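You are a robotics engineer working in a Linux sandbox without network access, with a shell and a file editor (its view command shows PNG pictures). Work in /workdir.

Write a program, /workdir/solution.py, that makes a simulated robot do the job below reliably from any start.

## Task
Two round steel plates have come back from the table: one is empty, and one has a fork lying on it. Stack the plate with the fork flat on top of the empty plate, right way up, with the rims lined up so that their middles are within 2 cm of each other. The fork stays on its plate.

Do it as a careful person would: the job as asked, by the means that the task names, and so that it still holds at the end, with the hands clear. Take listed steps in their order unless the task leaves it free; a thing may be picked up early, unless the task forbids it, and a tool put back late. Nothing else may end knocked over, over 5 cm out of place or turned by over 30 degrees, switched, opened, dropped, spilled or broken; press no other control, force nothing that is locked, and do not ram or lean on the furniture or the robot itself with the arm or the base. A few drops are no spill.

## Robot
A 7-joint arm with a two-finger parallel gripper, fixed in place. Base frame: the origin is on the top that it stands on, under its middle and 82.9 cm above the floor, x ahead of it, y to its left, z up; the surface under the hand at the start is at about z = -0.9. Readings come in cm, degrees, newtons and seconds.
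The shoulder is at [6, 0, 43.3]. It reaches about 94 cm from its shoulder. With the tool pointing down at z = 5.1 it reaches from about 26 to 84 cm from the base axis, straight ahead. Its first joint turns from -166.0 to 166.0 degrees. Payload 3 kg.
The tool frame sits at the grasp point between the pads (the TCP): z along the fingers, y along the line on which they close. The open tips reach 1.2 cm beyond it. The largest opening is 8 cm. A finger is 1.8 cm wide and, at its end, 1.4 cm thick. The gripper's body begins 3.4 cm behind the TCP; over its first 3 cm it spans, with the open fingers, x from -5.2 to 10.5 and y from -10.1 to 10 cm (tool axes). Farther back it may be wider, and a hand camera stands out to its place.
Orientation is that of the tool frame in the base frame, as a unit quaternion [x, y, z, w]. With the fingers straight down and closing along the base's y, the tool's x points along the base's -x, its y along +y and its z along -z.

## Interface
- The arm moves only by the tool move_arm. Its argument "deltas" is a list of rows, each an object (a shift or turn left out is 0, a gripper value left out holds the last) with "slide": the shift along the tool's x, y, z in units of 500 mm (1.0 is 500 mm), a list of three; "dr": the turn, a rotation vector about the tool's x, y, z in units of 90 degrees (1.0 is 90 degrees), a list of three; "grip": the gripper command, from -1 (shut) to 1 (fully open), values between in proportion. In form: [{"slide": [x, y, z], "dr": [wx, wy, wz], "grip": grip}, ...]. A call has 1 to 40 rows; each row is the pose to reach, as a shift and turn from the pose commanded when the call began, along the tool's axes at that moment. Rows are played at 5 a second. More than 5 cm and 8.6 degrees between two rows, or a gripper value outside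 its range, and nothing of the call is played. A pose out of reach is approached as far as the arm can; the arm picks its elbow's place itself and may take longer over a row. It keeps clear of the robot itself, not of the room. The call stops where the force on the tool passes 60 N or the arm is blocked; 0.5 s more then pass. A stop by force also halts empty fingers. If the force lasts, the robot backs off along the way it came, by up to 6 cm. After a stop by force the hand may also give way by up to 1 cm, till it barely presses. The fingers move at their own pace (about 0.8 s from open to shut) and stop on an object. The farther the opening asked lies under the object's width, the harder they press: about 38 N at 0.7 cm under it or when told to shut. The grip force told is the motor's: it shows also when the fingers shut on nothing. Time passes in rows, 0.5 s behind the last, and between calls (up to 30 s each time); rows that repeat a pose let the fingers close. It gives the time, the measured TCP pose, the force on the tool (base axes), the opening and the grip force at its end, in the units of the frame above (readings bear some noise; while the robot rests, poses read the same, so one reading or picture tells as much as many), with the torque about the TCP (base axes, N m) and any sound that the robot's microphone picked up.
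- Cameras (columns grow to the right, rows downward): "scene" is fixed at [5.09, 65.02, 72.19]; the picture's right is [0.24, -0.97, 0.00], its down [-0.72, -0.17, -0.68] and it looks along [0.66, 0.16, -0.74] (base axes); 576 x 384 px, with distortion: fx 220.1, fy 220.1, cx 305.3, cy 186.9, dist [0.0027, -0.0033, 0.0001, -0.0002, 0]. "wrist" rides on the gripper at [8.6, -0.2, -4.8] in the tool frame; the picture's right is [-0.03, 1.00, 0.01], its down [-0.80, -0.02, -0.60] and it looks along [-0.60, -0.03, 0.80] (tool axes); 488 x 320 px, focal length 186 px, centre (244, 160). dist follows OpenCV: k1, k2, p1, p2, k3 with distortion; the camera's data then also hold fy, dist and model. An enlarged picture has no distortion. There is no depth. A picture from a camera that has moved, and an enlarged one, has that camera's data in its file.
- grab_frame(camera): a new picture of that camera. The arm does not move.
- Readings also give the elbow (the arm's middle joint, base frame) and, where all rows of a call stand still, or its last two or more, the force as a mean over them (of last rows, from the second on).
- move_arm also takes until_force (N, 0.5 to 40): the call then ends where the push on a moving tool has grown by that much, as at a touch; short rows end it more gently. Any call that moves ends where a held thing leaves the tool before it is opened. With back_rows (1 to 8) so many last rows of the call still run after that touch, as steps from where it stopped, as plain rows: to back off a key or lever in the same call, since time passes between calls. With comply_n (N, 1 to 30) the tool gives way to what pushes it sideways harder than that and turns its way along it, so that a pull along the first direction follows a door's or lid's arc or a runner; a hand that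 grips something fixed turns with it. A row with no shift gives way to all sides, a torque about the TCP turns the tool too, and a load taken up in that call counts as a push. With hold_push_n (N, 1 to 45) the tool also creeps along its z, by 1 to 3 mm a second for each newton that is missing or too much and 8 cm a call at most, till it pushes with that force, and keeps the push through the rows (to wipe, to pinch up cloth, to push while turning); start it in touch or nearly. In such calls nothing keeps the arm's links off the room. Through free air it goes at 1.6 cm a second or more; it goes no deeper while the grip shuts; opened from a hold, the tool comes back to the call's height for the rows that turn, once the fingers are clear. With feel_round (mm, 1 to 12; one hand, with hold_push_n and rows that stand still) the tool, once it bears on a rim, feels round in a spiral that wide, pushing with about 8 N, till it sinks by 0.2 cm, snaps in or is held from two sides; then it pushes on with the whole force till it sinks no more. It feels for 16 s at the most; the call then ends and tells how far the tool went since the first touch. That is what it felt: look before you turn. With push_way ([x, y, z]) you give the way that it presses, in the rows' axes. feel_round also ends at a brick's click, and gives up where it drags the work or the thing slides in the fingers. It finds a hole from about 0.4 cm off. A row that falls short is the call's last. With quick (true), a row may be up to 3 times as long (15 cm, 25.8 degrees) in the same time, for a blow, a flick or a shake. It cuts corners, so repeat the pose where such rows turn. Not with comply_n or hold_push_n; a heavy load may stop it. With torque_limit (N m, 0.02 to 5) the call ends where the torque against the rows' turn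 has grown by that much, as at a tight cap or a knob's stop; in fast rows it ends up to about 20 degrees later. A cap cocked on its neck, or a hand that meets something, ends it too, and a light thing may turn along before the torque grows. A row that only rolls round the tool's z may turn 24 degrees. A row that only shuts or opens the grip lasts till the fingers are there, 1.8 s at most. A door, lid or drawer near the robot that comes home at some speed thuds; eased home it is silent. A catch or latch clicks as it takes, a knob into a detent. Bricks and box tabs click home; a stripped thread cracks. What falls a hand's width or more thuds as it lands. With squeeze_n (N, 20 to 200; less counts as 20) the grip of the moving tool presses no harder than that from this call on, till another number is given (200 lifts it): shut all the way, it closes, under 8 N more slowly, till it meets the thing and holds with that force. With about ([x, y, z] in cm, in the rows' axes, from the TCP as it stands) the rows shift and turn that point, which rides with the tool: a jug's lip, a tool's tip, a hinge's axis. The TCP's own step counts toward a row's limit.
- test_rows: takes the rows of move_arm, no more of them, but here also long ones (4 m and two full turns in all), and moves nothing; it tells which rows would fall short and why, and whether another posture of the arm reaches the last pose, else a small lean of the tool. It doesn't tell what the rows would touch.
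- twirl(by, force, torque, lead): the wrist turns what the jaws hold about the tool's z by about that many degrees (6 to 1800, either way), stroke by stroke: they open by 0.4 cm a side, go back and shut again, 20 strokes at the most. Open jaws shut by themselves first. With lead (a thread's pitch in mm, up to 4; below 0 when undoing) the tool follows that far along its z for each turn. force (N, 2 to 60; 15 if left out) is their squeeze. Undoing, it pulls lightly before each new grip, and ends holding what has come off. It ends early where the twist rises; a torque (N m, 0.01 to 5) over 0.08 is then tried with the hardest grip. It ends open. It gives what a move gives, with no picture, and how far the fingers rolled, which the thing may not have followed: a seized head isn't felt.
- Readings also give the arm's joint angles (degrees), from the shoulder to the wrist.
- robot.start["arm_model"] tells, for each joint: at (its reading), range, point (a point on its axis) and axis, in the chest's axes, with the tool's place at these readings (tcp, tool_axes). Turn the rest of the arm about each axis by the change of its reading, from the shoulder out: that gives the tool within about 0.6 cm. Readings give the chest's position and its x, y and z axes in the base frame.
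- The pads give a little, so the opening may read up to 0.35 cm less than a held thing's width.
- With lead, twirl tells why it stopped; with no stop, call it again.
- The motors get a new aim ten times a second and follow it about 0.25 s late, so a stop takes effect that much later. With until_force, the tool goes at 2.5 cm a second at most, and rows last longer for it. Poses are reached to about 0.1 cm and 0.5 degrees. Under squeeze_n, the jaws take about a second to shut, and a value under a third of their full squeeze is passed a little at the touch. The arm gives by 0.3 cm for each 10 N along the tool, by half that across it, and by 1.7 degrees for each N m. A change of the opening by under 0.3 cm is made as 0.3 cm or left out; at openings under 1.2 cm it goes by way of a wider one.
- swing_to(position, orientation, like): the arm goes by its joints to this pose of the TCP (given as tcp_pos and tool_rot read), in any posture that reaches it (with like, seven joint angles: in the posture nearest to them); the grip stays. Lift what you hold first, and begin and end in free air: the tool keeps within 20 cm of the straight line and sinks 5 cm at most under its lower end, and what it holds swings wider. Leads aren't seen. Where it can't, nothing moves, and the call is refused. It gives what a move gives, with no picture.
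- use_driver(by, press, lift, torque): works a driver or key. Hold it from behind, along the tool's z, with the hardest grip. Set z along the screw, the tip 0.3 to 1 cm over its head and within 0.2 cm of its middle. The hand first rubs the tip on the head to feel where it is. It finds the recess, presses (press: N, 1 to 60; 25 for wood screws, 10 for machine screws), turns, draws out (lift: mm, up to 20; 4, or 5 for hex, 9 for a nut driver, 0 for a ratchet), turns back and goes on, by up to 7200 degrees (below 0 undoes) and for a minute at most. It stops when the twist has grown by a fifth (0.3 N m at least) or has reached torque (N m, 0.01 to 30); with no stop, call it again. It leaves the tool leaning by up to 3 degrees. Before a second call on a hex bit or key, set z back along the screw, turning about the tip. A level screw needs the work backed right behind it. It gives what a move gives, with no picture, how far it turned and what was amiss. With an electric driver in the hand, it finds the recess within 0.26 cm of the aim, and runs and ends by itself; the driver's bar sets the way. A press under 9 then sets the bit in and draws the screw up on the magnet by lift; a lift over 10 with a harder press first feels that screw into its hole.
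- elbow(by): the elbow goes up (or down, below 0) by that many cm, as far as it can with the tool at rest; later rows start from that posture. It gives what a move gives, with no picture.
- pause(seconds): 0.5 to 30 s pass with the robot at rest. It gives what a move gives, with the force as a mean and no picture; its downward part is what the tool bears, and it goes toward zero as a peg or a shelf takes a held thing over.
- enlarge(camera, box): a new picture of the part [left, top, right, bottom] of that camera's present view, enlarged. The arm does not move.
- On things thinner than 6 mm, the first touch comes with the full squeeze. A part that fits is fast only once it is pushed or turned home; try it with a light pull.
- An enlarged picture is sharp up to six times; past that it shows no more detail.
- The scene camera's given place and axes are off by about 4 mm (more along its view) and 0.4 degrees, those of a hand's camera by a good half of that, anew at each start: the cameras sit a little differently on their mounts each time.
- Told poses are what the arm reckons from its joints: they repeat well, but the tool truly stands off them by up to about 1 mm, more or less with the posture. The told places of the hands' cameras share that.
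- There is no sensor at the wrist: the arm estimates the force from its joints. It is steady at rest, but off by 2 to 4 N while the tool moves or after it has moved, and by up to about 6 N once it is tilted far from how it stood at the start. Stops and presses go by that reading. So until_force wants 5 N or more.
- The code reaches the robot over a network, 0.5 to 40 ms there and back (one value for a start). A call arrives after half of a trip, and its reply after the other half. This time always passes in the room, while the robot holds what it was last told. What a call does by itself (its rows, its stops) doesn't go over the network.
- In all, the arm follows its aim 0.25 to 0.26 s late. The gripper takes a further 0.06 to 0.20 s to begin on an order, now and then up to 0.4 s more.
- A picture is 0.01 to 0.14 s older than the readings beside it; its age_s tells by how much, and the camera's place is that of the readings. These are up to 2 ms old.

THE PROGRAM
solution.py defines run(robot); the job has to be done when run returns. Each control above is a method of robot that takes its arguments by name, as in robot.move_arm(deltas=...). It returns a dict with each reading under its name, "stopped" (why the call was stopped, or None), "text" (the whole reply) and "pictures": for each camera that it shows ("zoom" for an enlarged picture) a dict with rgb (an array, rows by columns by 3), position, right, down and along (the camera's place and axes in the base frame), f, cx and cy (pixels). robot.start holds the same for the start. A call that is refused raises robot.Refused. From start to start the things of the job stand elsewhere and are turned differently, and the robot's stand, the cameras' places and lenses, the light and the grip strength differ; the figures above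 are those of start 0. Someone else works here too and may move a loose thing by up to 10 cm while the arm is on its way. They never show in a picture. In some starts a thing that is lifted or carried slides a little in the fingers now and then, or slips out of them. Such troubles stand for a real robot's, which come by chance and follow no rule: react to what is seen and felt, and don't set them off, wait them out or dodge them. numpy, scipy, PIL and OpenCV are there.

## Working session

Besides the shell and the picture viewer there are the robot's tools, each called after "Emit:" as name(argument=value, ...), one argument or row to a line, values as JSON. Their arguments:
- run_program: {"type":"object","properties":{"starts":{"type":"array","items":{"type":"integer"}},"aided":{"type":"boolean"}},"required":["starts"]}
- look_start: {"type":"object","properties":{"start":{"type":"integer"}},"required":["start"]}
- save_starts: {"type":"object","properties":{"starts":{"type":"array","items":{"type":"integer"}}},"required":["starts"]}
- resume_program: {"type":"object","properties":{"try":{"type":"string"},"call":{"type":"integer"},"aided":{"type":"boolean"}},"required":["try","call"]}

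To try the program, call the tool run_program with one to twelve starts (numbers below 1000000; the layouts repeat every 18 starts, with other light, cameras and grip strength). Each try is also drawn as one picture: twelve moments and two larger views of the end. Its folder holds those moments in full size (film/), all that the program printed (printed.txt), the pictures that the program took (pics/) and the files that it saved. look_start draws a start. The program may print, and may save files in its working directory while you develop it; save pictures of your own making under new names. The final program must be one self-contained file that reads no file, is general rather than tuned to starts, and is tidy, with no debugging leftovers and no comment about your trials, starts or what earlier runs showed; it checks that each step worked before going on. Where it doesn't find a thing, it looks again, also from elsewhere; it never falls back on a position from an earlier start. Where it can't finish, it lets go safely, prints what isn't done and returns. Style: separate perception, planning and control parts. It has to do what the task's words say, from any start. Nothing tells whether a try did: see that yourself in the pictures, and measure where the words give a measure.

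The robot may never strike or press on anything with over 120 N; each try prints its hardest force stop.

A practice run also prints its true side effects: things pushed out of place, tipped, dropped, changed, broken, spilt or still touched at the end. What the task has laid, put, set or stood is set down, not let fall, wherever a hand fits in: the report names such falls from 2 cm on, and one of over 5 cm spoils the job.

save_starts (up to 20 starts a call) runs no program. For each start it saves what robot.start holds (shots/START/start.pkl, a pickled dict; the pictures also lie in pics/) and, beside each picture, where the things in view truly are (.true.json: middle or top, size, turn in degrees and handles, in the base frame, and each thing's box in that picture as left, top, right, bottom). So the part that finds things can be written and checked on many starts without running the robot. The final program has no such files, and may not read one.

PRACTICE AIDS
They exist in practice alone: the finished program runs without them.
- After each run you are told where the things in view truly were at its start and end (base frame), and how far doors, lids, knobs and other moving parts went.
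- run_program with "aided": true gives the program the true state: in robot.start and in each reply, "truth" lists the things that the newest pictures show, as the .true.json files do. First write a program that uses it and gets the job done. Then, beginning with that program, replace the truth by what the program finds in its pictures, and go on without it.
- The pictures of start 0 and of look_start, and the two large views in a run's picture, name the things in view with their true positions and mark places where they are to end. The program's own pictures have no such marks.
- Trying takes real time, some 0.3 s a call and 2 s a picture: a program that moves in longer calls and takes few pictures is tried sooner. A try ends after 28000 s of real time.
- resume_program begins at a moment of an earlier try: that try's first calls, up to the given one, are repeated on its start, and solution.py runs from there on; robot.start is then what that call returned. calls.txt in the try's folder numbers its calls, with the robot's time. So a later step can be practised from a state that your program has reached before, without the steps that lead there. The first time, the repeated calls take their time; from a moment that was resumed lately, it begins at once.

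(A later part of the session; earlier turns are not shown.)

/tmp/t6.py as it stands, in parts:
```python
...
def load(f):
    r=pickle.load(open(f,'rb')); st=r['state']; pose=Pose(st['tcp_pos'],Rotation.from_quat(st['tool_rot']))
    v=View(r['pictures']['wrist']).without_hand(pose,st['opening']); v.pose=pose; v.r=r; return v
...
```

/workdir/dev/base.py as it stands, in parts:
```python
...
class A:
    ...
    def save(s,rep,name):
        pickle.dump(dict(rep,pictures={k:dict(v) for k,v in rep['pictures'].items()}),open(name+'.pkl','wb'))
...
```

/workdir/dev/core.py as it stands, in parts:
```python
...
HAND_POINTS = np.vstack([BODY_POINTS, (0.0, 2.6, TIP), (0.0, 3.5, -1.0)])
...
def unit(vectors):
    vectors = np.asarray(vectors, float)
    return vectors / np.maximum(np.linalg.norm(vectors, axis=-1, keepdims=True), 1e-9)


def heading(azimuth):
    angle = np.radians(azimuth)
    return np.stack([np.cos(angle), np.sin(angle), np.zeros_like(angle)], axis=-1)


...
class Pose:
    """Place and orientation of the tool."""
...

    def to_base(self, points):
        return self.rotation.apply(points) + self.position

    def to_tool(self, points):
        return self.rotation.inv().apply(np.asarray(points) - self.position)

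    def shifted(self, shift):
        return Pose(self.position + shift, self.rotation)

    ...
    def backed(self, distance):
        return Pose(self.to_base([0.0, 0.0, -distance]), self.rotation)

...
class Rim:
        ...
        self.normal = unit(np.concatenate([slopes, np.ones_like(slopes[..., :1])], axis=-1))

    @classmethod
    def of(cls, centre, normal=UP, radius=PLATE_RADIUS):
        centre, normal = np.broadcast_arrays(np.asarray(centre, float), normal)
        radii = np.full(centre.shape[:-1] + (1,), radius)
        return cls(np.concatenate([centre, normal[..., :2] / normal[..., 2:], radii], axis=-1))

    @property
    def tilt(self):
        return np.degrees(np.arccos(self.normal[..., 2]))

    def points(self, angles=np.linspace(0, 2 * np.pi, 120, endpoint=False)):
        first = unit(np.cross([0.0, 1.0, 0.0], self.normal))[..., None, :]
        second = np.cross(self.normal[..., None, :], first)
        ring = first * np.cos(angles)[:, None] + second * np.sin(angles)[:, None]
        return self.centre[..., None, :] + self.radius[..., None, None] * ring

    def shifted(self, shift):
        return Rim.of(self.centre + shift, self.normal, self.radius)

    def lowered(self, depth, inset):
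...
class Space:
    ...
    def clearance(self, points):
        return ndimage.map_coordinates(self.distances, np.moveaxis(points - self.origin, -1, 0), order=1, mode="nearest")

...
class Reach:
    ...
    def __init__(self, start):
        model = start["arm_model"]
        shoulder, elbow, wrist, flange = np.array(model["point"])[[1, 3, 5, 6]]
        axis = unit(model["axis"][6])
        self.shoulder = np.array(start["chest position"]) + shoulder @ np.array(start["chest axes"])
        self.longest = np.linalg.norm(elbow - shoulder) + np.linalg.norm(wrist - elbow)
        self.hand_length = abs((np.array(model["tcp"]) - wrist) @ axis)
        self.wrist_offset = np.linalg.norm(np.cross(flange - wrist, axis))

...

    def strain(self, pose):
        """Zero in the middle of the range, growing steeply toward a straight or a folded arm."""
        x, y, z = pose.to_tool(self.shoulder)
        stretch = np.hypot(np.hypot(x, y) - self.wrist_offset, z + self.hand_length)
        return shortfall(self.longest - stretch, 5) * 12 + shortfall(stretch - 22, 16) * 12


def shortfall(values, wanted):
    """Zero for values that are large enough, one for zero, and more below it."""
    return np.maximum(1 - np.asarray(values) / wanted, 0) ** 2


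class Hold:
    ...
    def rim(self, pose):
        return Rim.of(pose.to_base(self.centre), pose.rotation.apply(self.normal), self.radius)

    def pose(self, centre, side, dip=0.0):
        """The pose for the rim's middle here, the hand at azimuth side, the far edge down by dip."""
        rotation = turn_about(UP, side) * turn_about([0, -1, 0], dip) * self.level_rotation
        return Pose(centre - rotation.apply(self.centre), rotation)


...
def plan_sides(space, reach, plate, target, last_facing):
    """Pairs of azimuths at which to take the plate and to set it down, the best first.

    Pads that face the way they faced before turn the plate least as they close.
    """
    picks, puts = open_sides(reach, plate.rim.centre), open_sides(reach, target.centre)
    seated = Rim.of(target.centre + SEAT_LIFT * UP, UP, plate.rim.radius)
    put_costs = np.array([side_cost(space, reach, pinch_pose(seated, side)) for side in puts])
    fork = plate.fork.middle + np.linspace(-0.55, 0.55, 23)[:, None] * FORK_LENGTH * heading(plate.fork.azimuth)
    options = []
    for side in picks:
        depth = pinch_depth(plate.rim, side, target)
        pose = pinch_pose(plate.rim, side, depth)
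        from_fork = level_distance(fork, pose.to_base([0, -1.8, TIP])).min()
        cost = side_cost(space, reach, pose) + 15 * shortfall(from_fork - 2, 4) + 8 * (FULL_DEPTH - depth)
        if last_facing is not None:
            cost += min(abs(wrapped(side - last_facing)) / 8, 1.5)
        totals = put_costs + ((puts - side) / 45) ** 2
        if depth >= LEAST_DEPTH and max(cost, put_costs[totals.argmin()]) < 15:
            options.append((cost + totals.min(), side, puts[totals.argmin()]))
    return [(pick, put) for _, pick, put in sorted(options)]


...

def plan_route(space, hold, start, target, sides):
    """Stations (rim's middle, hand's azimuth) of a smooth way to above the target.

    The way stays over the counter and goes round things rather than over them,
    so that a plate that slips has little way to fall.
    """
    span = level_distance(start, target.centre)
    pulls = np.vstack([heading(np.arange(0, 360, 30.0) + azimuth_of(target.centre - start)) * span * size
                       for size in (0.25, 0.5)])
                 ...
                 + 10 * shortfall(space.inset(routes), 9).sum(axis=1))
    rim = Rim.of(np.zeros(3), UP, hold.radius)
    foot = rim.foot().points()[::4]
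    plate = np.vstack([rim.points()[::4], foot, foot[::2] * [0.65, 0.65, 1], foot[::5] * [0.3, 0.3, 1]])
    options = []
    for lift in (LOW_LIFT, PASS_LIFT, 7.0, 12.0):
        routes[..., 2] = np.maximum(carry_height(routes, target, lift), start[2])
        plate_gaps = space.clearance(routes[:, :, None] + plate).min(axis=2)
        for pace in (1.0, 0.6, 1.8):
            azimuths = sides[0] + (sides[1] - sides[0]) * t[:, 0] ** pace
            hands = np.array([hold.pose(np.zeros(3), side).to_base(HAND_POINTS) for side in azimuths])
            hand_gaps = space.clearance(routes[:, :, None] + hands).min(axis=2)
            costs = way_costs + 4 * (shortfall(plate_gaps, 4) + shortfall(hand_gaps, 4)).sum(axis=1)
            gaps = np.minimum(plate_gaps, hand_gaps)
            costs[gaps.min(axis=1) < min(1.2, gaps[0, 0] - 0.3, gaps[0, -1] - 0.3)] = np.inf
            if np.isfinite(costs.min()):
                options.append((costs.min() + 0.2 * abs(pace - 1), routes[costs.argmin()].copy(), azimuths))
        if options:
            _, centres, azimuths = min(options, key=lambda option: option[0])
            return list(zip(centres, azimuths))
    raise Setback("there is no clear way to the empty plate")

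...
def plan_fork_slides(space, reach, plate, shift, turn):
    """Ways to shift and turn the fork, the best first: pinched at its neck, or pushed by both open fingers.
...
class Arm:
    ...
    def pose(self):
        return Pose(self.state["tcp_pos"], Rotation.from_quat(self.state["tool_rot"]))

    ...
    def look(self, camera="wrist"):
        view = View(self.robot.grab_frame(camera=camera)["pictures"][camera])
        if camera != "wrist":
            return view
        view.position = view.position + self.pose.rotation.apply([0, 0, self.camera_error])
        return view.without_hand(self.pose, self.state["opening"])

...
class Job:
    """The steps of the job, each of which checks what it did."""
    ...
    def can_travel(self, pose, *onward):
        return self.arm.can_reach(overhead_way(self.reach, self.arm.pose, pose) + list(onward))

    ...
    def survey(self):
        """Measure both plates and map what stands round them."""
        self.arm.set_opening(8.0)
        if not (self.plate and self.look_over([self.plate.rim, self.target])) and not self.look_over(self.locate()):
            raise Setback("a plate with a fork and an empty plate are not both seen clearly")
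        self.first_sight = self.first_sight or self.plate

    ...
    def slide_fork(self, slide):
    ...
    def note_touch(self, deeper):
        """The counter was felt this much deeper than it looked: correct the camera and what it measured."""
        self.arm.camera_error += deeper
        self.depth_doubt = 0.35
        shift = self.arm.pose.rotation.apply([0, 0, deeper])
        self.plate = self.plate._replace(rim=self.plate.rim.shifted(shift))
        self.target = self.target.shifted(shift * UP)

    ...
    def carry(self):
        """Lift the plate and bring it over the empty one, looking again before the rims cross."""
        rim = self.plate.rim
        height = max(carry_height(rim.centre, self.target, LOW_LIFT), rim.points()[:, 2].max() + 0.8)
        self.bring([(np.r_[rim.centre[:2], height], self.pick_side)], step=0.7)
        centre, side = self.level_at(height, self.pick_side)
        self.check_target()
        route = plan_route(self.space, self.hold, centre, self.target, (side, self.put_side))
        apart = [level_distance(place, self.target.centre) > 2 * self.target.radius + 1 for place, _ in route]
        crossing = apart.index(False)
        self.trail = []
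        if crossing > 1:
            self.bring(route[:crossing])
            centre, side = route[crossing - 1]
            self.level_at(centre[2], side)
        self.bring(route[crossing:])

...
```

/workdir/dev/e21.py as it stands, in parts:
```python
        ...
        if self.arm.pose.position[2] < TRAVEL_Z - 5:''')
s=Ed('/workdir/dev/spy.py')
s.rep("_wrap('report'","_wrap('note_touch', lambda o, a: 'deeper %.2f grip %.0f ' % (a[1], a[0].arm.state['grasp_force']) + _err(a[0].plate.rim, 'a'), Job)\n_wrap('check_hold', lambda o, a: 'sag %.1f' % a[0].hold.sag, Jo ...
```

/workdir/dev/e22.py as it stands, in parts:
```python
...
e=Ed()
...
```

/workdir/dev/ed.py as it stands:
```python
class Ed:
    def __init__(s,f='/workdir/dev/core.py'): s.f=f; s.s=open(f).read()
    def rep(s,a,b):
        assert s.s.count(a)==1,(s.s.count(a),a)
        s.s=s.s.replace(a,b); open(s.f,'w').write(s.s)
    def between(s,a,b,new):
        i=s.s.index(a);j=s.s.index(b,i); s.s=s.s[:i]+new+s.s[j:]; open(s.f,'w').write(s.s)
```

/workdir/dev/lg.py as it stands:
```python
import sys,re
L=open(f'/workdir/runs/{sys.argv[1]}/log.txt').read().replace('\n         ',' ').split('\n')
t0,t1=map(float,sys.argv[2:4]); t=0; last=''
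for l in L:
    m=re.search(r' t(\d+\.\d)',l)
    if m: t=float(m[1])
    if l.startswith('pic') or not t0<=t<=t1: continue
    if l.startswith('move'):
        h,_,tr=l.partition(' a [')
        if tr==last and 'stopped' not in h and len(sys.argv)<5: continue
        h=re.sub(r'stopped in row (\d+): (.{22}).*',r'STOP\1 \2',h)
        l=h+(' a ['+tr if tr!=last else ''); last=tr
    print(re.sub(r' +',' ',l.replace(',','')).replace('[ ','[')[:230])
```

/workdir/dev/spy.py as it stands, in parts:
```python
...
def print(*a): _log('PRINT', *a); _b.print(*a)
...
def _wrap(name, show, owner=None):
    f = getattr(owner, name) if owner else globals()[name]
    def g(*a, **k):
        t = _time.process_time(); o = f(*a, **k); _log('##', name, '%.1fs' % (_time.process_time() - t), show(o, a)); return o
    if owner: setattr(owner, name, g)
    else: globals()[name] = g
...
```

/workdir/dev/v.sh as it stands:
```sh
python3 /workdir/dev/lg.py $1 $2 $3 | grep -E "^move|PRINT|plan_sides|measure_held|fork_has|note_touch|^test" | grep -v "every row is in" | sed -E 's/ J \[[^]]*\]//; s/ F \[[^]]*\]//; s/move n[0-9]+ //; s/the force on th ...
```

Emit:
run_program(
  starts=[50],
  aided=true,
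)

```text
start 50: the program ran to its end; ended at 248 s after 194 calls; force stops 0; side effects: fork was pushed out of place; picture: runs/030_start50/film.png
truly, at the start (base frame, cm): steel plate middle [52.8, 5.3, 0.8], turned -174.0 degrees; steel plate middle [92.5, -6.8, 0.8], turned -4.0 degrees; fork middle [52.8, 5.3, 1.1], turned -174.0 degrees
truly, at the end (base frame, cm): steel plate middle [92.7, -8.6, 2.5], turned -102.0 degrees; steel plate middle [92.7, -8.6, 0.8], turned -8.0 degrees; blender speed dial middle [93.6, -31.6, 8.0], turned to 0.0 degrees (shut 0.0, open 120.0); fork middle [95.4, -7.5, 2.7], turned -94.0 degrees; blender jug middle [92.0, -41.0, 24.8], turned -174.0 degrees; small steel bowl middle [69.1, -5.5, 1.6], turned -145.0 degrees; rice cooker heat dial middle [65.6, -32.9, 4.8], turned to 210.0 degrees (shut 210.0, open 0.0); blender lid middle [94.5, -40.8, 35.8], turned -174.0 degrees; rice cooker lid middle [66.7, -43.9, 17.3], turned -174.0 degrees; blender middle [94.5, -40.8, 7.1], turned -174.0 degrees; tea pan middle [51.0, -24.0, 4.5], turned 169.0 degrees; rice cooker middle [66.7, -43.9, 7.2], turned -174.0 degrees; kitchen spray bottle middle [113.2, -26.0, 10.8], turned -173.0 degrees; top left drawer unit drawer middle [73.8, -5.0, -13.3], slid to 0.0 (shut 0.0, open 47.5); tea strainer middle [51.4, -10.9, 1.9], turned -174.0 degrees; blender cord middle [86.3, -54.4, 5.2]
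truly, parts that move: rice cooker heat dial turns from 210 (shut) to 0 (open) degrees: 210 at the start, 210 to 210 on the way, 210 at the end; blender speed dial turns from 0 (shut) to 120 (open) degrees: 0 at the start, 0 to 0 on the way, 0 at the end; top left drawer unit drawer slides from 0 (shut) to 475 (open) mm: 0 at the start, 0 to 0 on the way, 0 at the end; second left drawer unit drawer slides from 0 (shut) to 475 (open) mm: 0 at the start, 0 to 0 on the way, 0 at the end
SLID a [91.7, -7.4, 2.4] -104 5 | b [92.1, -7.1, 0.8] -5 0 | f [93.8, -6.0, 2.4] -97 5
Setback: the plate does not lie flat and centred.
Setback: the plate does not lie flat and centred.
The plates are stacked: middles 0.1 cm apart, tilt 0.5 degrees.
The fork is on its plate, but no longer lies as it did.
TRUE [0.  0.  1.7] tilt 0 fork [2.7 1.1 0.2]
```

```bash
cd /workdir && ls runs/030_start50 | tr '\n' ' '; python3 dev/lg.py 030_start50 48 260 all | grep -E "^move|PRINT|plan_|fork_has|^test|sag" | sed -E 's/ F \[[^]]*\]//; s/move n[0-9]+ //; s/the force on the tool//' | grep -E "a \[|PRINT|plan_|fork_has|^test|sag" | cut -c1-190 | head -70
```

```text
calls.txt data.pkl film film.png log.txt pics printed.txt solution.py t48.0 [42.57 12.37 1.48] op 1.2 J [24 42 -7 133 -124 14 87] a [52.8 5.3 0.8] -174 0 | b [92.5 -6.8 0.8] -4 0 | f [52.8 5.3 1.1] -174 0
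t48.9 [42.58 12.38 1.53] op 0.29 J [25 42 -7 133 -123 13 86] a [52.4 5.5 0.8] -174 0 | b [92.5 -6.8 0.8] -4 0 | f [52.4 5.5 1.1] -174 0
t50.4 [42.47 12.39 3.52] op 0.29 J [26 38 -8 136 -121 13 84] a [52.2 5.4 2.7] -175 1 | b [92.5 -6.8 0.8] -4 0 | f [52.2 5.4 2.9] -175 1
## check_hold 0.3s sag 0.9
## plan_route 0.4s [[52.0 6.0 9.0 145.0] [64.0 13.0 9.0 151.0] [76.0 13.0 9.0 165.0] [87.0 6.0 9.0 187.0] [93.0 -7.0 9.0 216.0]]
t54.9 [63.11 16.98 8.37] op 0.29 J [16 43 -4 115 -67 9 6] a [74.4 13.0 7.6] -158 1 | b [92.5 -6.8 0.8] -4 0 | f [74.4 13.0 7.8] -158 1
## check_hold 0.3s sag 1.4
t60.1 [83.44 -13.38 8.46] op 0.46 J [-41 80 46 66 -43 38 -127] a [93.2 -6.5 5.0] -104 10 | b [92.5 -6.8 0.8] -5 0 | f [95.2 -5.1 4.8] -97 10
t62.9 [81.82 -14.36 4.74] op 0.31 J [-42 82 43 66 -44 35 -127] a [91.7 -7.4 2.4] -104 5 | b [92.1 -7.1 0.8] -5 0 | f [93.8 -6.0 2.4] -97 5
PRINT SLID a [91.7 -7.4 2.4] -104 5 | b [92.1 -7.1 0.8] -5 0 | f [93.8 -6.0 2.4] -97 5
t64.7 [82.13 -14.03 4.3] op 0.29 J [-41 83 43 65 -44 35 -128] STOP6  a [92.0 -7.0 2.3] -104 3 | b [92.3 -6.9 0.8] -4 0 | f [94.0 -5.6 2.4] -97 3
t66.2 [82.18 -14.08 4.28] op 0.29 J [-40 83 42 65 -44 34 -127] STOP5  a [92.1 -7.1 2.3] -104 3 | b [92.3 -7.0 0.8] -4 0 | f [94.1 -5.7 2.4] -97 3
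## fork_has_slid 0.0s False [-1.54 0.36] -9 true [-2. -1.4] -7
PRINT Setback: the plate does not lie flat and centred.
## fork_has_slid 0.0s False [-1.52 0.56] -9 true [-2. -1.4] -7
## plan_sides 0.0s [215.3 215.3 220.3 215.3]
t134.7 [81.93 -13.91 3.32] op 0.46 J [-30 78 27 62 -19 35 -135] a [92.0 -7.7 2.2] -107 5 | b [92.5 -7.8 0.8] -5 0 | f [94.3 -6.4 2.3] -98 5
t136.5 [81.81 -13.99 5.47] op 0.46 J [-33 74 28 70 -20 29 -136] a [91.9 -7.6 5.1] -106 2 | b [92.4 -7.8 0.8] -5 0 | f [94.1 -6.4 5.4] -97 2
## check_hold 0.3s sag 0.3
## plan_route 0.1s [[92.0 -8.0 6.0 213.0] [92.0 -8.0 6.0 214.0] [92.0 -7.0 6.0 214.0] [92.0 -7.0 6.0 215.0] [92.0 -7.0 6.0 215.0]]
t138.1 [82.45 -13.75 5.68] op 0.46 J [-32 75 29 68 -20 30 -138] a [92.4 -7.1 5.4] -104 1 | b [92.4 -7.8 0.8] -5 0 | f [94.5 -5.8 5.6] -96 1
## check_hold 0.3s sag 0.2
t139.9 [82.56 -14.48 4.81] op 0.46 J [-32 76 29 66 -20 31 -139] a [92.4 -7.7 4.4] -103 1 | b [92.4 -7.8 0.8] -5 0 | f [94.5 -6.3 4.6] -95 1
## check_hold 0.3s sag 0.4
t143.8 [82.57 -14.62 3.3] op 0.46 J [-32 79 28 64 -20 30 -140] a [92.4 -7.8 3.0] -103 0 | b [92.6 -7.7 0.8] -5 0 | f [94.5 -6.5 3.2] -95 0
t145.1 [82.54 -14.58 3.33] op 0.91 J [-32 79 28 64 -20 30 -140] a [92.2 -7.9 2.3] -103 5 | b [92.6 -7.7 0.8] -5 0 | f [94.5 -6.5 2.3] -94 5
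t149.9 [82.44 -14.65 3.51] op 0.46 J [-31 78 28 64 -20 31 -139] a [92.3 -7.8 3.0] -103 2 | b [92.6 -7.8 0.8] -5 0 | f [94.5 -6.4 3.2] -94 2
## check_hold 0.3s sag 0.1
t151.8 [82.52 -14.68 3.31] op 0.46 J [-32 78 28 65 -21 28 -139] a [92.3 -7.9 3.0] -103 0 | b [92.6 -7.8 0.8] -5 0 | f [94.6 -6.5 3.2] -94 0
t152.8 [82.51 -14.71 3.21] op 0.98 J [-32 78 28 65 -21 27 -139] a [92.3 -7.9 2.3] -103 4 | b [92.6 -7.7 0.8] -5 0 | f [94.5 -6.7 2.4] -92 4
## fork_has_slid 0.0s True [-1.94 0.3 ] -12 true [-2.2 -1.2] -11
PRINT Setback: the plate does not lie flat and centred.
## fork_has_slid 0.0s True [-1.74 0.29] -12 true [-2.2 -1.2] -11
## plan_sides 0.0s [214.82 214.87 209.82 214.87]
t223.1 [82.17 -14.73 3.4] op 0.43 J [-30 79 27 60 -20 37 -135] a [92.5 -8.8 2.3] -107 4 | b [92.8 -8.7 0.8] -9 0 | f [95.3 -8.0 2.4] -99 4
t224.7 [82.15 -14.57 5.46] op 0.29 J [-33 75 29 68 -20 30 -136] a [92.3 -8.4 4.9] -106 2 | b [92.7 -8.6 0.8] -9 0 | f [95.1 -7.5 5.1] -97 2
## check_hold 0.3s sag 0.8
t226.1 [82.12 -14.58 5.46] op 0.29 J [-33 74 28 70 -21 26 -135] a [92.3 -8.5 5.1] -106 0 | b [92.7 -8.6 0.8] -9 0 | f [95.1 -7.5 5.4] -97 0
## check_hold 0.3s sag 0.6
## plan_route 0.1s [[92.0 -9.0 6.0 212.0] [92.0 -8.0 6.0 213.0] [92.0 -8.0 6.0 213.0] [92.0 -8.0 6.0 214.0] [92.0 -8.0 6.0 215.0]]
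t227.7 [82.76 -14.22 5.56] op 0.29 J [-32 75 28 67 -21 29 -137] a [92.7 -7.7 5.0] -103 1 | b [92.7 -8.6 0.8] -9 0 | f [95.4 -6.6 5.3] -95 1
## check_hold 0.3s sag 0.5
t229.5 [82.83 -15.27 4.78] op 0.29 J [-33 77 29 65 -21 30 -140] a [92.7 -8.6 4.4] -103 0 | b [92.7 -8.6 0.8] -9 0 | f [95.4 -7.5 4.6] -94 0
## check_hold 0.3s sag 0.5
t233.7 [82.82 -15.29 3.41] op 0.29 J [-32 79 28 62 -21 30 -140] STOP15  a [92.7 -8.6 2.9] -102 1 | b [92.7 -8.6 0.8] -9 0 | f [95.4 -7.5 3.1] -94 1
t234.8 [82.82 -15.29 3.41] op 0.77 J [-32 79 28 62 -21 30 -140] a [92.7 -8.7 2.5] -102 2 | b [92.7 -8.6 0.8] -8 0 | f [95.5 -7.6 2.7] -94 2
t238.8 [82.62 -15.39 3.98] op 0.29 J [-32 78 28 64 -21 30 -140] a [92.7 -8.6 2.5] -102 1 | b [92.8 -8.6 0.8] -8 0 | f [95.5 -7.5 2.7] -94 1
## check_hold 0.3s sag 1.2
t240.6 [82.57 -15.45 3.73] op 0.29 J [-33 79 29 64 -21 29 -141] a [92.7 -8.6 2.5] -102 0 | b [92.7 -8.6 0.8] -8 0 | f [95.4 -7.5 2.7] -94 0
## fork_has_slid 0.0s True [-2.32 0.72] -12 true [-2.7 -1.1] -8
PRINT The plates are stacked: middles 0.1 cm apart tilt 0.5 degrees.
## fork_has_slid 0.0s True [-2.32 0.72] -12 true [-2.7 -1.1] -8
PRINT The fork is on its plate but no longer lies as it did.
PRINT TRUE [0. 0. 1.7] tilt 0 fork [2.7 1.1 0.2]
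```

```bash
cd /workdir && for f in runs/*/printed.txt; do l=$(grep TRUE $f); [ -n "$l" ] && echo "$(dirname $f | cut -d/ -f2) $l"; done | python3 -c "
import sys,re,numpy as np
for l in sys.stdin:
    m=re.search(r'fork \[([^]]*)\]',l)
    if m:
        v=np.array(m.group(1).split(),float)
        if np.hypot(*v[:2])>1.2: print(l.split()[0], round(np.hypot(*v[:2]),1), end='; ')
"; tail -3 runs/030_start50/calls.txt | cut -c1-200
```

```text
008_start10 3.7; 008_start11 1.7; 008_start16 5.6; 008_start17 3.5; 009_start10 5.8; 009_start16 5.6; 010_start19 3.1; 010_start30 5.9; 010_start32 1.3; 011_start10 1.3; 019_start118 1.3; 021_start10 2.7; 021_start28 1.8; 021_start5 4.1; 022_start5 3.7; 023_start5 4.3; 025_start32 1.2; 026_start118 2.3; 026_start123 1.5; 026_start44 5.8; 027_start10 6.0; 027_start44 1.6; 028_start10 5.7; 030_start50 2.9; 192 246.8 s grab_frame
193 248.3 s move_arm
194 248.3 s grab_frame
```

```bash
cd /workdir && python3 - <<'E'
from PIL import Image
im=Image.open('runs/030_start50/film.png'); print(im.size)
w,h=im.size
im.resize((w*2//3,h*2//3)).save('dev/view.png')
E
grep -h -E "Setback|TRUE|fork" runs/02[123]_start5/printed.txt runs/010_start19/printed.txt runs/008_start1[07]/printed.txt | cut -c1-150
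```

```text
(1280, 1000)
Setback: the plate sags in the fingers.
Setback: the hand has no clear place within reach at the plates.
Setback: the hand has no clear place within reach at the plates.
Setback: the hand has no clear place within reach at the plates.
Setback: the hand has no clear place within reach at the plates.
Setback: the hand has no clear place within reach at the plates.
Setback: the hand has no clear place within reach at the plates.
Setback: the hand has no clear place within reach at the plates.
Not done: the plate with the fork is not stacked flat on the empty plate.
TRUE [ 0.4 -0.1  1.4] tilt 4 fork [-4.1  0.1 -0.1]
    raise Setback(f"the arm did not arrive ({stopped or 'out of reach'})")
<run_path>.Setback: the arm did not arrive (out of reach)
TRUE [-0.4  0.1 -1.4] tilt 0 fork [-3.7  0.   1.3]
    raise Setback(f"the arm did not arrive ({stopped or 'out of reach'})")
<run_path>.Setback: the arm did not arrive (out of reach)
TRUE [0.2 0.  1.6] tilt 3 fork [-4.3  0.2  0. ]
Setback: the plate slipped out of the fingers.
The fork is on its plate, but has slid toward the wall.
TRUE [0.  0.  1.7] tilt 2 fork [-3.   0.8  0.1]
Setback: the plate slipped out of the fingers.
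TRUE [0.  0.  1.7] tilt 0 fork [-3.5  1.2  0.2]
Setback: the plate slipped out of the fingers.
Setback: the stack does not look right.
TRUE [0.  0.  1.7] tilt 0 fork [ 0.4 -3.5  0.2]
```

View /workdir/dev/view.png

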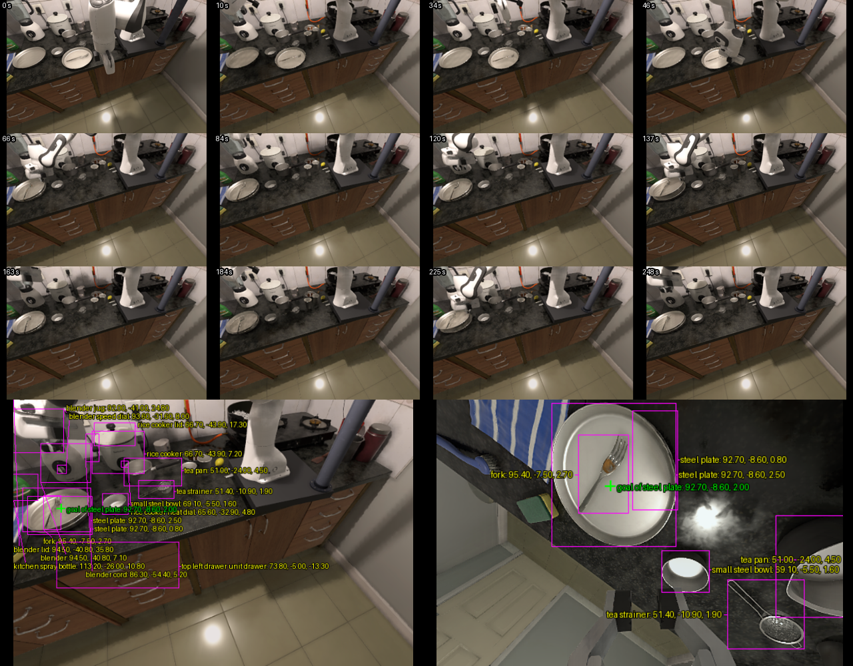

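```bash
cd /workdir && python3 - <<'E'
import re,glob,numpy as np
for f in sorted(glob.glob('runs/*/log.txt')):
    n=f.split('/')[1]
    L=re.findall(r'## fork_has_slid \S+ (\w+) \[([^]]*)\] (-?\d+) true \[([^]]*)\] (-?\d+)',open(f).read())
    o=[]
    for b,m,t,tr,tt in L[1:]:
        m=np.array(m.split(),float); tr=np.array(tr.split(),float)
        s='%.1f/%.1f e(%.1f %.1f) %d'%(np.hypot(*m),np.hypot(*tr),*(m-tr),int(t)-int(tt))
        if s not in o: o.append(s)
    if o: print(n,' | '.join(o))
E
python3 - <<'E'
import json
d=json.load(open('/workdir/shots/14/pics/000_scene.true.json'))
L=d if isinstance(d,list) else d.get('things',d)
print([t for t in L if t['name']=='fork'])
E
```

```text
024_start10 0.8/0.9 e(-0.1 -0.2) -2 | 1.1/1.0 e(0.2 -0.4) -2
024_start19 0.0/0.1 e(0.1 0.1) 5 | 5.5/5.0 e(0.9 0.4) 6 | 0.4/0.8 e(0.8 0.3) 5
024_start28 0.9/0.2 e(0.9 0.7) -5 | 0.3/0.2 e(0.4 0.3) -5
024_start5 0.2/0.4 e(0.0 0.2) 5 | 5.4/5.5 e(1.6 1.0) 4 | 0.6/1.5 e(1.0 1.1) 4 | 5.5/5.4 e(0.4 0.3) 4 | 0.7/0.6 e(0.8 0.4) 3
025_start108 0.6/0.4 e(0.8 0.1) -6 | 0.4/0.5 e(0.6 0.2) -2
025_start123 0.5/0.9 e(0.2 -0.4) -2
025_start3 0.6/1.1 e(0.6 -0.1) -1
025_start32 0.4/0.1 e(-0.3 0.4) 1 | 0.7/1.2 e(-0.2 1.0) 0
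025_start7 5.4/5.8 e(1.6 1.1) -4 | 0.9/1.5 e(1.2 1.5) -4 | 2.2/1.5 e(0.1 -0.6) -1 | 1.4/0.6 e(0.8 0.1) -5 | 1.2/1.1 e(0.2 -0.2) -3
026_start108 0.4/0.1 e(-0.3 -0.2) 1 | 2.8/2.5 e(0.7 0.1) 0 | 0.6/0.7 e(1.3 0.2) -3
026_start118 3.1/2.4 e(0.6 -0.4) 1 | 3.0/2.4 e(0.5 -0.5) 1 | 2.8/2.3 e(0.5 -0.3) 1
026_start123 5.5/6.0 e(1.7 -0.2) -1 | 1.0/1.5 e(0.5 0.3) 1
026_start32 0.2/0.7 e(0.5 -0.1) 0
026_start39 0.2/0.4 e(0.6 0.0) -2
026_start44 0.6/0.4 e(0.2 -0.2) 2 | 5.8/5.8 e(-1.6 0.8) -3
027_start10 6.4/6.0 e(0.3 1.3) 3
027_start118 0.0/0.0 e(-0.0 0.0) -1 | 1.3/1.0 e(0.3 0.1) 1
027_start30 0.5/0.3 e(-0.6 0.3) -1
027_start44 4.8/4.9 e(-0.8 0.0) -4 | 0.6/0.8 e(-0.2 -0.1) -4 | 1.6/1.6 e(0.1 -0.1) -4
027_start5 3.9/4.5 e(0.5 -0.4) -5 | 1.4/1.1 e(0.5 0.2) 2 | 1.3/1.1 e(0.3 0.1) 2 | 5.4/5.9 e(0.4 1.2) 5 | 1.3/1.1 e(0.5 0.2) 3
028_start10 6.2/5.7 e(0.6 1.1) 3
029_start46 5.0/4.9 e(0.7 1.1) 1 | 0.8/0.2 e(-0.2 -0.6) 0 | 0.5/0.1 e(0.1 -0.3) -1
029_start54 4.9/5.2 e(0.2 0.7) 5 | 0.6/0.7 e(0.4 0.2) 2
030_start50 1.6/2.4 e(0.5 1.8) -2 | 1.6/2.4 e(0.5 2.0) -2 | 2.0/2.5 e(0.3 1.5) -1 | 1.8/2.5 e(0.5 1.5) -1 | 2.4/2.9 e(0.4 1.8) -4
[]
```

```bash
cd /workdir/dev && python3 - <<'E'
from ed import *
e=Ed()
e.rep('''        self.longest = np.linalg.norm(elbow - shoulder) + np.linalg.norm(wrist - elbow)
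''','''        self.upper_arm = np.linalg.norm(elbow - shoulder)
        self.forearm = np.linalg.norm(wrist - elbow)
''')
e.between('''    def strain(self, pose):''','''def shortfall''','''    def twist(self, places, axes):
        """Zero unless the tool's axis passes by the elbow or behind it, where the wrist flips over."""
        outward = unit((places - self.shoulder) * [1, 1, 0])
        passing = places - axes * (self.hand_length + self.forearm) - self.shoulder
        ahead = (passing * outward).sum(axis=-1) - self.upper_arm - self.wrist_offset / 2
        return shortfall(np.hypot(np.cross(outward, passing)[..., 2], np.maximum(ahead, 0)), 16)

    def strain(self, pose):
        """Zero in the middle of the range, growing steeply toward a straight or a folded arm."""
        x, y, z = pose.to_tool(self.shoulder)
        stretch = np.hypot(np.hypot(x, y) - self.wrist_offset, z + self.hand_length)
        return 12 * (shortfall(self.upper_arm + self.forearm - stretch, 5) + shortfall(stretch - 22, 16))


''')
e.rep('''        if last_facing is not None:
''','''        cost += 12 * reach.twist(pose.position, pose.axis)
        if last_facing is not None:
''')
e.rep('''    def to_base(self, points):
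''','''    @property
    def axis(self):
        return self.rotation.apply([0.0, 0.0, 1.0])

    def to_base(self, points):
''')
e.rep('''        return Pose(self.to_base([0.0, 0.0, -distance]), self.rotation)''','''        return self.shifted(-distance * self.axis)''')
e.rep('''view.position + self.pose.rotation.apply([0, 0, self.camera_error])''','''view.position + self.camera_error * self.pose.axis''')
e.rep('''shift = self.arm.pose.rotation.apply([0, 0, deeper])''','''shift = deeper * self.arm.pose.axis''')
e.rep('def plan_route(space, hold,','def plan_route(space, reach, hold,')
e.rep('plan_route(self.space, self.hold,','plan_route(self.space, self.reach, self.hold,')
e.rep('''        for pace in (1.0, 0.6, 1.8):
            azimuths = sides[0] + (sides[1] - sides[0]) * t[:, 0] ** pace
            hands = np.array([hold.pose(np.zeros(3), side).to_base(HAND_POINTS) for side in azimuths])
            hand_gaps = space.clearance(routes[:, :, None] + hands).min(axis=2)
            costs = way_costs + 4 * (shortfall(plate_gaps, 4) + shortfall(hand_gaps, 4)).sum(axis=1)
''','''        for pace in (1.0, 0.6, 1.8, 3.0):
            azimuths = sides[0] + (sides[1] - sides[0]) * t[:, 0] ** pace
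            poses = [hold.pose(np.zeros(3), side) for side in azimuths]
            hand_gaps = space.clearance(routes[:, :, None] + [pose.to_base(HAND_POINTS) for pose in poses]).min(axis=2)
            twists = reach.twist(routes + [pose.position for pose in poses], np.array([pose.axis for pose in poses]))
            costs = way_costs + 4 * (shortfall(plate_gaps, 4) + shortfall(hand_gaps, 4) + twists).sum(axis=1)
''')
s=Ed('/workdir/dev/spy.py')
s.s+='''_R = []
_wrap('plan_route', lambda o, a: (_R.append([vars(a[0]), vars(a[1]), vars(a[2]), a[3], a[4].numbers, a[5]]), _pk.dump(_R, open('route.pkl', 'wb')))[0])
_F = []
_wrap('plan_fork_slides', lambda o, a: (len(o), _F.append([vars(a[0]), vars(a[1]), a[2].rim.numbers, tuple(a[2].fork), a[3], a[4]]), _pk.dump(_F, open('fork.pkl', 'wb')))[0])
'''
open(s.f,'w').write(s.s)
open('preshove.py','w').write('''
_ch = Job.choose_sides
def _pre(self):
    Job.choose_sides = _ch
    c = self.plate.rim.centre
    d = 2.4 if c[1] < 15 else 3.2 if c[1] > 35 else 4.0
    for s in plan_fork_slides(self.space, self.reach, self.plate, d * heading(self.plate.fork.azimuth + 90), 0)[:20]:
        if self.can_travel(s.begin, s.end): self.slide_fork(s); break
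    self.fork_slides_left = 0
    self.survey()
    _ch(self)
Job.choose_sides = _pre
''')
E
cd .. && cat dev/core.py dev/spy.py dev/preshove.py > solution.py
```

```text
(no output)
```

Emit:
run_program(
  starts=[108,109,122],
  aided=true,
)

```text
start 108: the program ran to its end; ended at 120 s after 93 calls; force stops 0; side effects: fork was pushed out of place; picture: runs/031_start108/film.png
truly, at the start (base frame, cm): steel plate middle [33.2, 36.9, 0.3], turned -131.0 degrees; steel plate middle [72.2, 51.2, 0.3], turned -63.0 degrees; tea strainer middle [43.4, 24.2, 1.5], turned -131.0 degrees; tea pan middle [53.7, 14.7, 4.0], turned -134.0 degrees; steel tumbler middle [31.3, 14.3, 3.7], turned -121.0 degrees; rice tin lid middle [58.3, -2.6, 8.6], turned -80.0 degrees; rice cooker heat dial middle [68.8, 18.1, 4.3], turned to 210.0 degrees (shut 210.0, open 0.0); steel tumbler middle [30.5, -0.4, 3.7], turned -119.0 degrees; rice tin middle [58.3, -2.6, 4.1], turned -80.0 degrees; small steel bowl middle [55.5, 36.0, 1.1], turned -117.0 degrees; lump of jaggery middle [41.4, -4.9, 0.8], turned -139.0 degrees; rice cooker lid middle [77.2, 10.9, 16.8], turned -131.0 degrees; lump of jaggery middle [45.2, -5.5, 0.7], turned -150.0 degrees; fork middle [33.2, 36.9, 0.6], turned -131.0 degrees; jaggery bowl middle [43.1, -7.1, 0.9], turned -165.0 degrees; lump of jaggery middle [40.9, -8.6, 1.0], turned -152.0 degrees
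truly, at the end (base frame, cm): steel plate middle [72.1, 51.1, 2.0], turned -126.0 degrees; steel plate middle [72.1, 51.1, 0.3], turned -64.0 degrees; fork middle [69.5, 53.1, 2.3], turned -127.0 degrees; small steel bowl middle [55.5, 36.0, 1.1], turned -117.0 degrees; sponge middle [71.0, 80.1, 0.7]; blender speed dial middle [88.2, 38.3, 7.6], turned to 0.0 degrees (shut 0.0, open 120.0); top left drawer unit drawer middle [55.5, 44.0, -13.8], slid to 0.0 (shut 0.0, open 47.5); kitchen spray bottle trigger middle [100.1, 58.3, 17.1], turned to -0.0 degrees (shut 0.0, open 20.0); tea pan middle [53.7, 14.7, 4.0], turned -134.0 degrees; rice cooker heat dial middle [68.8, 18.1, 4.3], turned to 210.0 degrees (shut 210.0, open 0.0); blender jug middle [93.6, 30.4, 24.4], turned -131.0 degrees; dish cloth middle [89.4, 73.4, -0.8], its own corners [[88.4, 90.0, -0.8], [73.2, 73.1, -0.7], [90.1, 57.7, -0.8], [105.3, 74.5, -0.8]], 100% lying open; tea strainer middle [43.4, 24.2, 1.5], turned -131.0 degrees; kitchen spray bottle middle [100.0, 55.2, 10.3], turned -91.0 degrees; blender lid middle [95.2, 32.3, 35.3], turned -131.0 degrees
truly, parts that move: rice cooker heat dial turns from 210 (shut) to 0 (open) degrees: 210 at the start, 210 to 210 on the way, 210 at the end; blender speed dial turns from 0 (shut) to 120 (open) degrees: 0 at the start, 0 to 0 on the way, 0 at the end; kitchen spray bottle trigger turns from 0 (shut) to 20 (open) degrees: -0 at the start, -0 to -0 on the way, -0 at the end; top left drawer unit drawer slides from 0 (shut) to 475 (open) mm: 0 at the start, 0 to 0 on the way, 0 at the end; second left drawer unit drawer slides from 0 (shut) to 475 (open) mm: 0 at the start, 0 to 0 on the way, 0 at the end; top sink unit drawer slides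 from 0 (shut) to 475 (open) mm: 0 at the start, 0 to 0 on the way, 0 at the end
FORK True a [33.2, 36.9, 0.3] -131 0 | b [72.2, 51.2, 0.3] -63 0 | f [30.7, 39.1, 0.6] -131 0
The plates are stacked: middles 0.1 cm apart, tilt 0.4 degrees.
The fork is on its plate, but no longer lies as it did.
TRUE [0.  0.  1.7] tilt 1 fork [-2.6  2.   0.3]

start 109: the program ran to its end; ended at 239 s after 178 calls; force stops 0; side effects: fork was pushed out of place; picture: runs/031_start109/film.png
truly, at the start (base frame, cm): steel plate middle [31.4, 33.1, 1.0], turned -134.0 degrees; steel plate middle [73.7, 43.8, 1.0], turned 48.0 degrees; tea pan middle [48.7, 8.9, 4.7], turned -149.0 degrees; rice cooker heat dial middle [66.0, 12.5, 4.9], turned to 210.0 degrees (shut 210.0, open 0.0); rice cooker lid middle [74.0, 4.9, 17.5], turned -134.0 degrees; tea strainer middle [42.7, 20.7, 2.2], turned -127.0 degrees; rice cooker middle [74.0, 4.8, 7.4], turned -134.0 degrees; small steel bowl middle [56.0, 31.9, 1.8], turned -96.0 degrees; steel tumbler middle [31.2, 5.7, 4.3], turned -122.0 degrees; rice tin lid middle [54.9, -16.5, 9.3], turned -88.0 degrees; rice cooker plug middle [75.5, -15.2, 20.7], turned -134.0 degrees; rice tin middle [54.9, -16.5, 4.7], turned -88.0 degrees; lump of jaggery middle [43.3, -13.7, 1.4], turned -141.0 degrees; small tea tin lid middle [65.7, -16.8, 4.8], turned -93.0 degrees; rice cooker cord middle [75.8, -11.4, 5.1]; lump of jaggery middle [39.5, -13.8, 1.5], turned -130.0 degrees
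truly, at the end (base frame, cm): steel plate middle [74.1, 43.8, 2.7], turned -124.0 degrees; steel plate middle [74.0, 43.9, 1.0], turned 50.0 degrees; fork middle [71.2, 46.3, 2.8], turned -118.0 degrees; small steel bowl middle [56.0, 31.9, 1.8], turned -96.0 degrees; sponge middle [67.4, 71.7, 1.4]; blender speed dial middle [86.4, 31.7, 8.2], turned to 0.0 degrees (shut 0.0, open 120.0); top left drawer unit drawer middle [54.0, 39.0, -13.2], slid to 0.0 (shut 0.0, open 47.5); blender jug middle [91.4, 23.5, 25.0], turned -134.0 degrees; dish cloth middle [89.3, 66.7, -0.2], its own corners [[89.2, 83.3, -0.2], [73.1, 67.2, -0.1], [89.3, 50.9, -0.2], [105.3, 67.0, -0.1]], 100% lying open; kitchen spray bottle middle [100.8, 51.8, 11.0], turned -158.0 degrees; rice cooker heat dial middle [66.0, 12.5, 4.9], turned to 210.0 degrees (shut 210.0, open 0.0); blender middle [93.1, 25.3, 7.2], turned -134.0 degrees; tea strainer middle [42.7, 20.7, 2.2], turned -127.0 degrees
truly, parts that move: rice cooker heat dial turns from 210 (shut) to 0 (open) degrees: 210 at the start, 210 to 210 on the way, 210 at the end; blender speed dial turns from 0 (shut) to 120 (open) degrees: 0 at the start, 0 to 0 on the way, 0 at the end; blender drive turns from 0 (shut) to 180 (open) degrees: -0 at the start, -0 to -0 on the way, -0 at the end; top left drawer unit drawer slides from 0 (shut) to 475 (open) mm: 0 at the start, 0 to 0 on the way, 0 at the end; second left drawer unit drawer slides from 0 (shut) to 475 (open) mm: 0 at the start, 0 to 0 on the way, 0 at the end; kitchen spray bottle trigger turns from 0 (shut) to 20 (open) degrees: -0 at the start, -0 to -0 on the way, -0 at the end
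FORK True a [31.4, 33.1, 1.0] -134 0 | b [73.7, 43.8, 1.0] 48 0 | f [28.2, 35.8, 1.2] -131 0
Setback: the plate slipped out of the fingers.
Setback: the plate slipped out of the fingers.
The plates are stacked: middles 0.1 cm apart, tilt 1.6 degrees.
The fork is on its plate, but no longer lies as it did.
TRUE [ 0.1 -0.1  1.7] tilt 2 fork [-2.9  2.5  0.1]

start 122: the program ran to its end; ended at 907 s after 638 calls; force stops 0; side effects: none; picture: runs/031_start122/film.png
truly, at the start (base frame, cm): steel plate middle [52.8, 5.3, 0.8], turned -174.0 degrees; steel plate middle [92.5, -6.8, 0.8], turned -4.0 degrees; rice tin lid middle [45.5, -41.1, 9.1], turned 161.0 degrees; rice tin middle [45.5, -41.1, 4.6], turned 161.0 degrees; tea pan middle [51.0, -24.0, 4.5], turned 169.0 degrees; lump of jaggery middle [30.5, -33.8, 1.2], turned -151.0 degrees; rice cooker lid middle [66.7, -43.9, 17.3], turned -174.0 degrees; lump of jaggery middle [30.0, -37.5, 1.2], turned -153.0 degrees; small tea tin lid middle [43.5, -53.4, 4.6], turned -174.0 degrees; jaggery bowl middle [28.4, -35.4, 1.3], turned -166.0 degrees; rice cooker plug middle [54.7, -60.1, 20.6], turned -174.0 degrees; lump of jaggery middle [26.2, -36.9, 1.5], turned -152.0 degrees; small tea tin middle [43.5, -53.4, 2.3], turned -174.0 degrees; rice cooker heat dial middle [65.6, -32.9, 4.8], turned to 210.0 degrees (shut 210.0, open 0.0); steel tumbler middle [33.7, -15.2, 4.2], turned -174.0 degrees; steel tumbler middle [24.9, -20.3, 4.2], turned 180.0 degrees
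truly, at the end (base frame, cm): steel plate middle [92.8, -8.9, 2.4], turned -81.0 degrees; steel plate middle [92.8, -8.7, 0.8], turned -9.0 degrees; blender jug middle [92.0, -41.0, 24.8], turned -174.0 degrees; blender lid middle [94.5, -40.8, 35.8], turned -174.0 degrees; blender speed dial middle [93.6, -31.6, 8.0], turned to 0.0 degrees (shut 0.0, open 120.0); fork middle [90.7, -8.4, 2.6], turned -81.0 degrees; small steel bowl middle [69.1, -5.5, 1.6], turned -145.0 degrees; rice cooker heat dial middle [65.6, -32.9, 4.8], turned to 210.0 degrees (shut 210.0, open 0.0); rice cooker lid middle [66.7, -43.9, 17.3], turned -174.0 degrees; blender middle [94.5, -40.8, 7.1], turned -174.0 degrees; tea pan middle [51.0, -24.0, 4.5], turned 169.0 degrees; rice cooker middle [66.7, -43.9, 7.2], turned -174.0 degrees; kitchen spray bottle trigger middle [116.3, -25.7, 17.6], turned to -0.0 degrees (shut 0.0, open 20.0); kitchen spray bottle middle [113.2, -26.0, 10.8], turned -173.0 degrees; blender plug middle [84.1, -57.2, 20.6], turned -174.0 degrees; chilli tin middle [86.3, -48.0, 57.1], turned -174.0 degrees
truly, parts that move: rice cooker heat dial turns from 210 (shut) to 0 (open) degrees: 210 at the start, 210 to 210 on the way, 210 at the end; blender speed dial turns from 0 (shut) to 120 (open) degrees: 0 at the start, 0 to 0 on the way, 0 at the end; top left drawer unit drawer slides from 0 (shut) to 475 (open) mm: 0 at the start, 0 to 0 on the way, 0 at the end; second left drawer unit drawer slides from 0 (shut) to 475 (open) mm: 0 at the start, 0 to 0 on the way, 0 at the end; kitchen spray bottle trigger turns from 0 (shut) to 20 (open) degrees: -0 at the start, -0 to -0 on the way, -0 at the end; top sink unit drawer slides from 0 (shut) to 475 (open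) mm: 0 at the start, 0 to 0 on the way, 0 at the end
FORK True a [52.8, 5.3, 0.8] -174 0 | b [92.5, -6.8, 0.8] -4 0 | f [52.5, 8.2, 1.1] -174 0
Setback: the plate does not lie flat and centred.
Setback: the plate is not seen where it was set down.
Setback: the fingers did not close on the plate's wall.
Setback: the fingers did not close on the plate's wall.
Setback: the fingers did not close on the plate's wall.
Setback: the fingers did not close on the plate's wall.
Setback: the fingers did not close on the plate's wall.
SLID a [91.6, -7.9, 2.7] -77 8 | b [92.7, -6.7, 0.8] -3 0 | f [88.9, -7.8, 3.2] -75 8
Setback: the plate does not lie flat and centred.
Setback: the plate does not lie flat and centred.
Setback: the plate does not lie flat and centred.
Setback: the plate with the fork is no longer where it was.
Setback: the fingers did not close on the plate's wall.
Not done: the plate with the fork is not stacked flat on the empty plate.
TRUE [ 0.  -0.2  1.6] tilt 4 fork [-2.1  0.5  0.2]
```

```bash
cd /workdir && python3 dev/lg.py 031_start122 75 150 all | grep -E "^move|PRINT|plan_|measure_held|measure_lower|note_touch|look_again|^test|sag" | sed -E 's/ J \[[^]]*\]//; s/move n[0-9]+ //; s/the force on the tool//; s/ \| f .*//; s/ [0-9.]+s / /' | cut -c1-150 | sed -n 5,62p
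```

```text
## look_again erra [-0.07 0.33 -0.18] tilt 0.2/0 r 12.57
t89.1 [45.32 15.48 1.85] F [-2.3 2.6 1.1] op 2.23 
t90.0 [45.34 15.46 1.86] F [-1.6 1.7 1.8] op 1.26 a [52.8 5.3 0.8] -174 0 | b [92.5 -6.8 0.8] -4 0
t91.4 [45.42 15.36 1.44] F [-2.4 2.9 1.7] op 1.24 STOP4  a [52.7 5.4 0.8] -174 0 | b [92.5 -6.8 0.8] -4 0
t92.5 [45.42 15.35 1.44] F [-2.1 3.0 1.1] op 1.22 STOP3  
t93.7 [45.34 15.38 1.53] F [-2.0 2.5 0.0] op 1.24 a [52.7 5.4 0.8] -174 0 | b [92.5 -6.8 0.8] -4 0
t94.6 [45.34 15.39 1.57] F [-2.0 3.1 4.8] op 0.29 a [53.4 6.5 0.8] -169 0 | b [92.5 -6.8 0.8] -4 0
## note_touch deeper -0.32 grip 31 erra [-0.74 -0.79 0.12] tilt 0.2/0 r 12.57
t96.5 [45.39 15.42 4.47] F [-1.4 1.9 -2.8] op 0.29 a [53.5 6.5 3.6] -169 1 | b [92.5 -6.8 0.8] -4 0
## measure_held erra [-0.21 0.39 0.07] tilt 0.9/1 r 12.57 q 0.86 depth 0.52
## check_hold sag 0.5
## plan_route [[53.0 7.0 5.0 133.0] [64.0 15.0 5.0 135.0] [81.0 13.0 7.0 137.0] [93.0 4.0 7.0 139.0] [92.0 -6.0 7.0 141.0]]
## plan_route None
t100.7 [65.79 22.57 6.93] F [-1.5 1.0 -2.9] op 0.29 a [74.3 14.1 6.2] -166 1 | b [92.5 -6.8 0.8] -4 0
## measure_held erra [-0.25 0.37 0.14] tilt 0.4/1 r 12.57 q 0.73 depth 0.63
## check_hold sag 0.8
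t105.7 [83.08 0.96 6.85] F [-0.9 2.2 -2.7] op 0.29 a [92.4 -6.7 6.2] -160 0 | b [92.5 -6.8 0.8] -4 0
## measure_held erra [-0.38 0.44 0.11] tilt 0.4/0 r 12.57 q 0.90 depth 0.65
## check_hold sag 1.0
## measure_lower errb [-1.06 0.51 1.18] tilt 0.0/0 r 12.17 q 0.63 seen 0.30
t107.4 [82.53 1.01 6.1] F [-0.3 2.4 -1.7] op 0.29 a [91.8 -6.6 5.4] -160 0 | b [92.5 -6.8 0.8] -4 0
## measure_held erra [-0.29 0.36 0.19] tilt 0.1/0 r 12.57 q 0.97 depth 0.68
## check_hold sag 0.9
## measure_lower errb [-1.12 0.61 1.18] tilt 0.0/0 r 12.17 q 0.63 seen 0.30
t111.4 [82.45 1.18 4.1] F [-1.7 2.5 -1.6] op 0.29 a [91.7 -6.5 3.4] -161 0 | b [92.5 -6.8 0.8] -4 0
t112.5 [82.49 1.16 4.15] F [-1.2 1.5 2.0] op 0.77 a [91.8 -6.3 2.5] -160 7 | b [92.5 -6.8 0.8] -4 0
t113.6 [82.41 1.21 4.32] F [-2.1 2.2 1.4] op 0.76 a [91.7 -6.2 2.5] -160 7 | b [92.4 -6.7 0.8] -4 0
t114.5 [82.4 1.22 4.36] F [-2.1 2.0 1.6] op 1.66 
t116.7 [81.44 2.22 8.13] F [-1.7 1.9 -0.8] op 1.66 
t118.2 [81.4 2.25 16.14] F [-1.3 1.7 -1.9] op 1.66 
t119.5 [81.46 2.27 24.19] F [-2.1 2.8 -0.6] op 1.66 
## measure_lower errb [-1.14 0.67 1.18] tilt 0.0/0 r 12.17 q 0.23 seen 0.40
PRINT Setback: the plate does not lie flat and centred.
t122.6 [80.44 3.27 27.88] F [-1.4 2.6 0.4] op 1.66 
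t123.7 [80.42 3.33 29.98] F [-1.8 3.0 1.2] op 1.66 
t125.0 [80.42 3.34 29.98] F [-1.8 3.0 1.3] op 7.99 
t127.5 [70.03 -8.48 35.18] F [-2.1 1.0 -1.1] op 7.99 
t129.0 [76.3 -4.82 35.21] F [-0.9 2.1 -0.3] op 7.99 
t130.3 [70.55 0.53 35.27] F [-0.9 0.3 -0.1] op 7.99 
t140.4 [69.96 -8.63 35.2] F [-1.4 2.6 0.5] op 7.99 
t141.8 [76.33 -5.08 35.07] F [-2.5 0.3 -0.9] op 7.99 
t143.1 [70.57 0.27 35.17] F [-1.3 1.0 -0.7] op 7.99 
```

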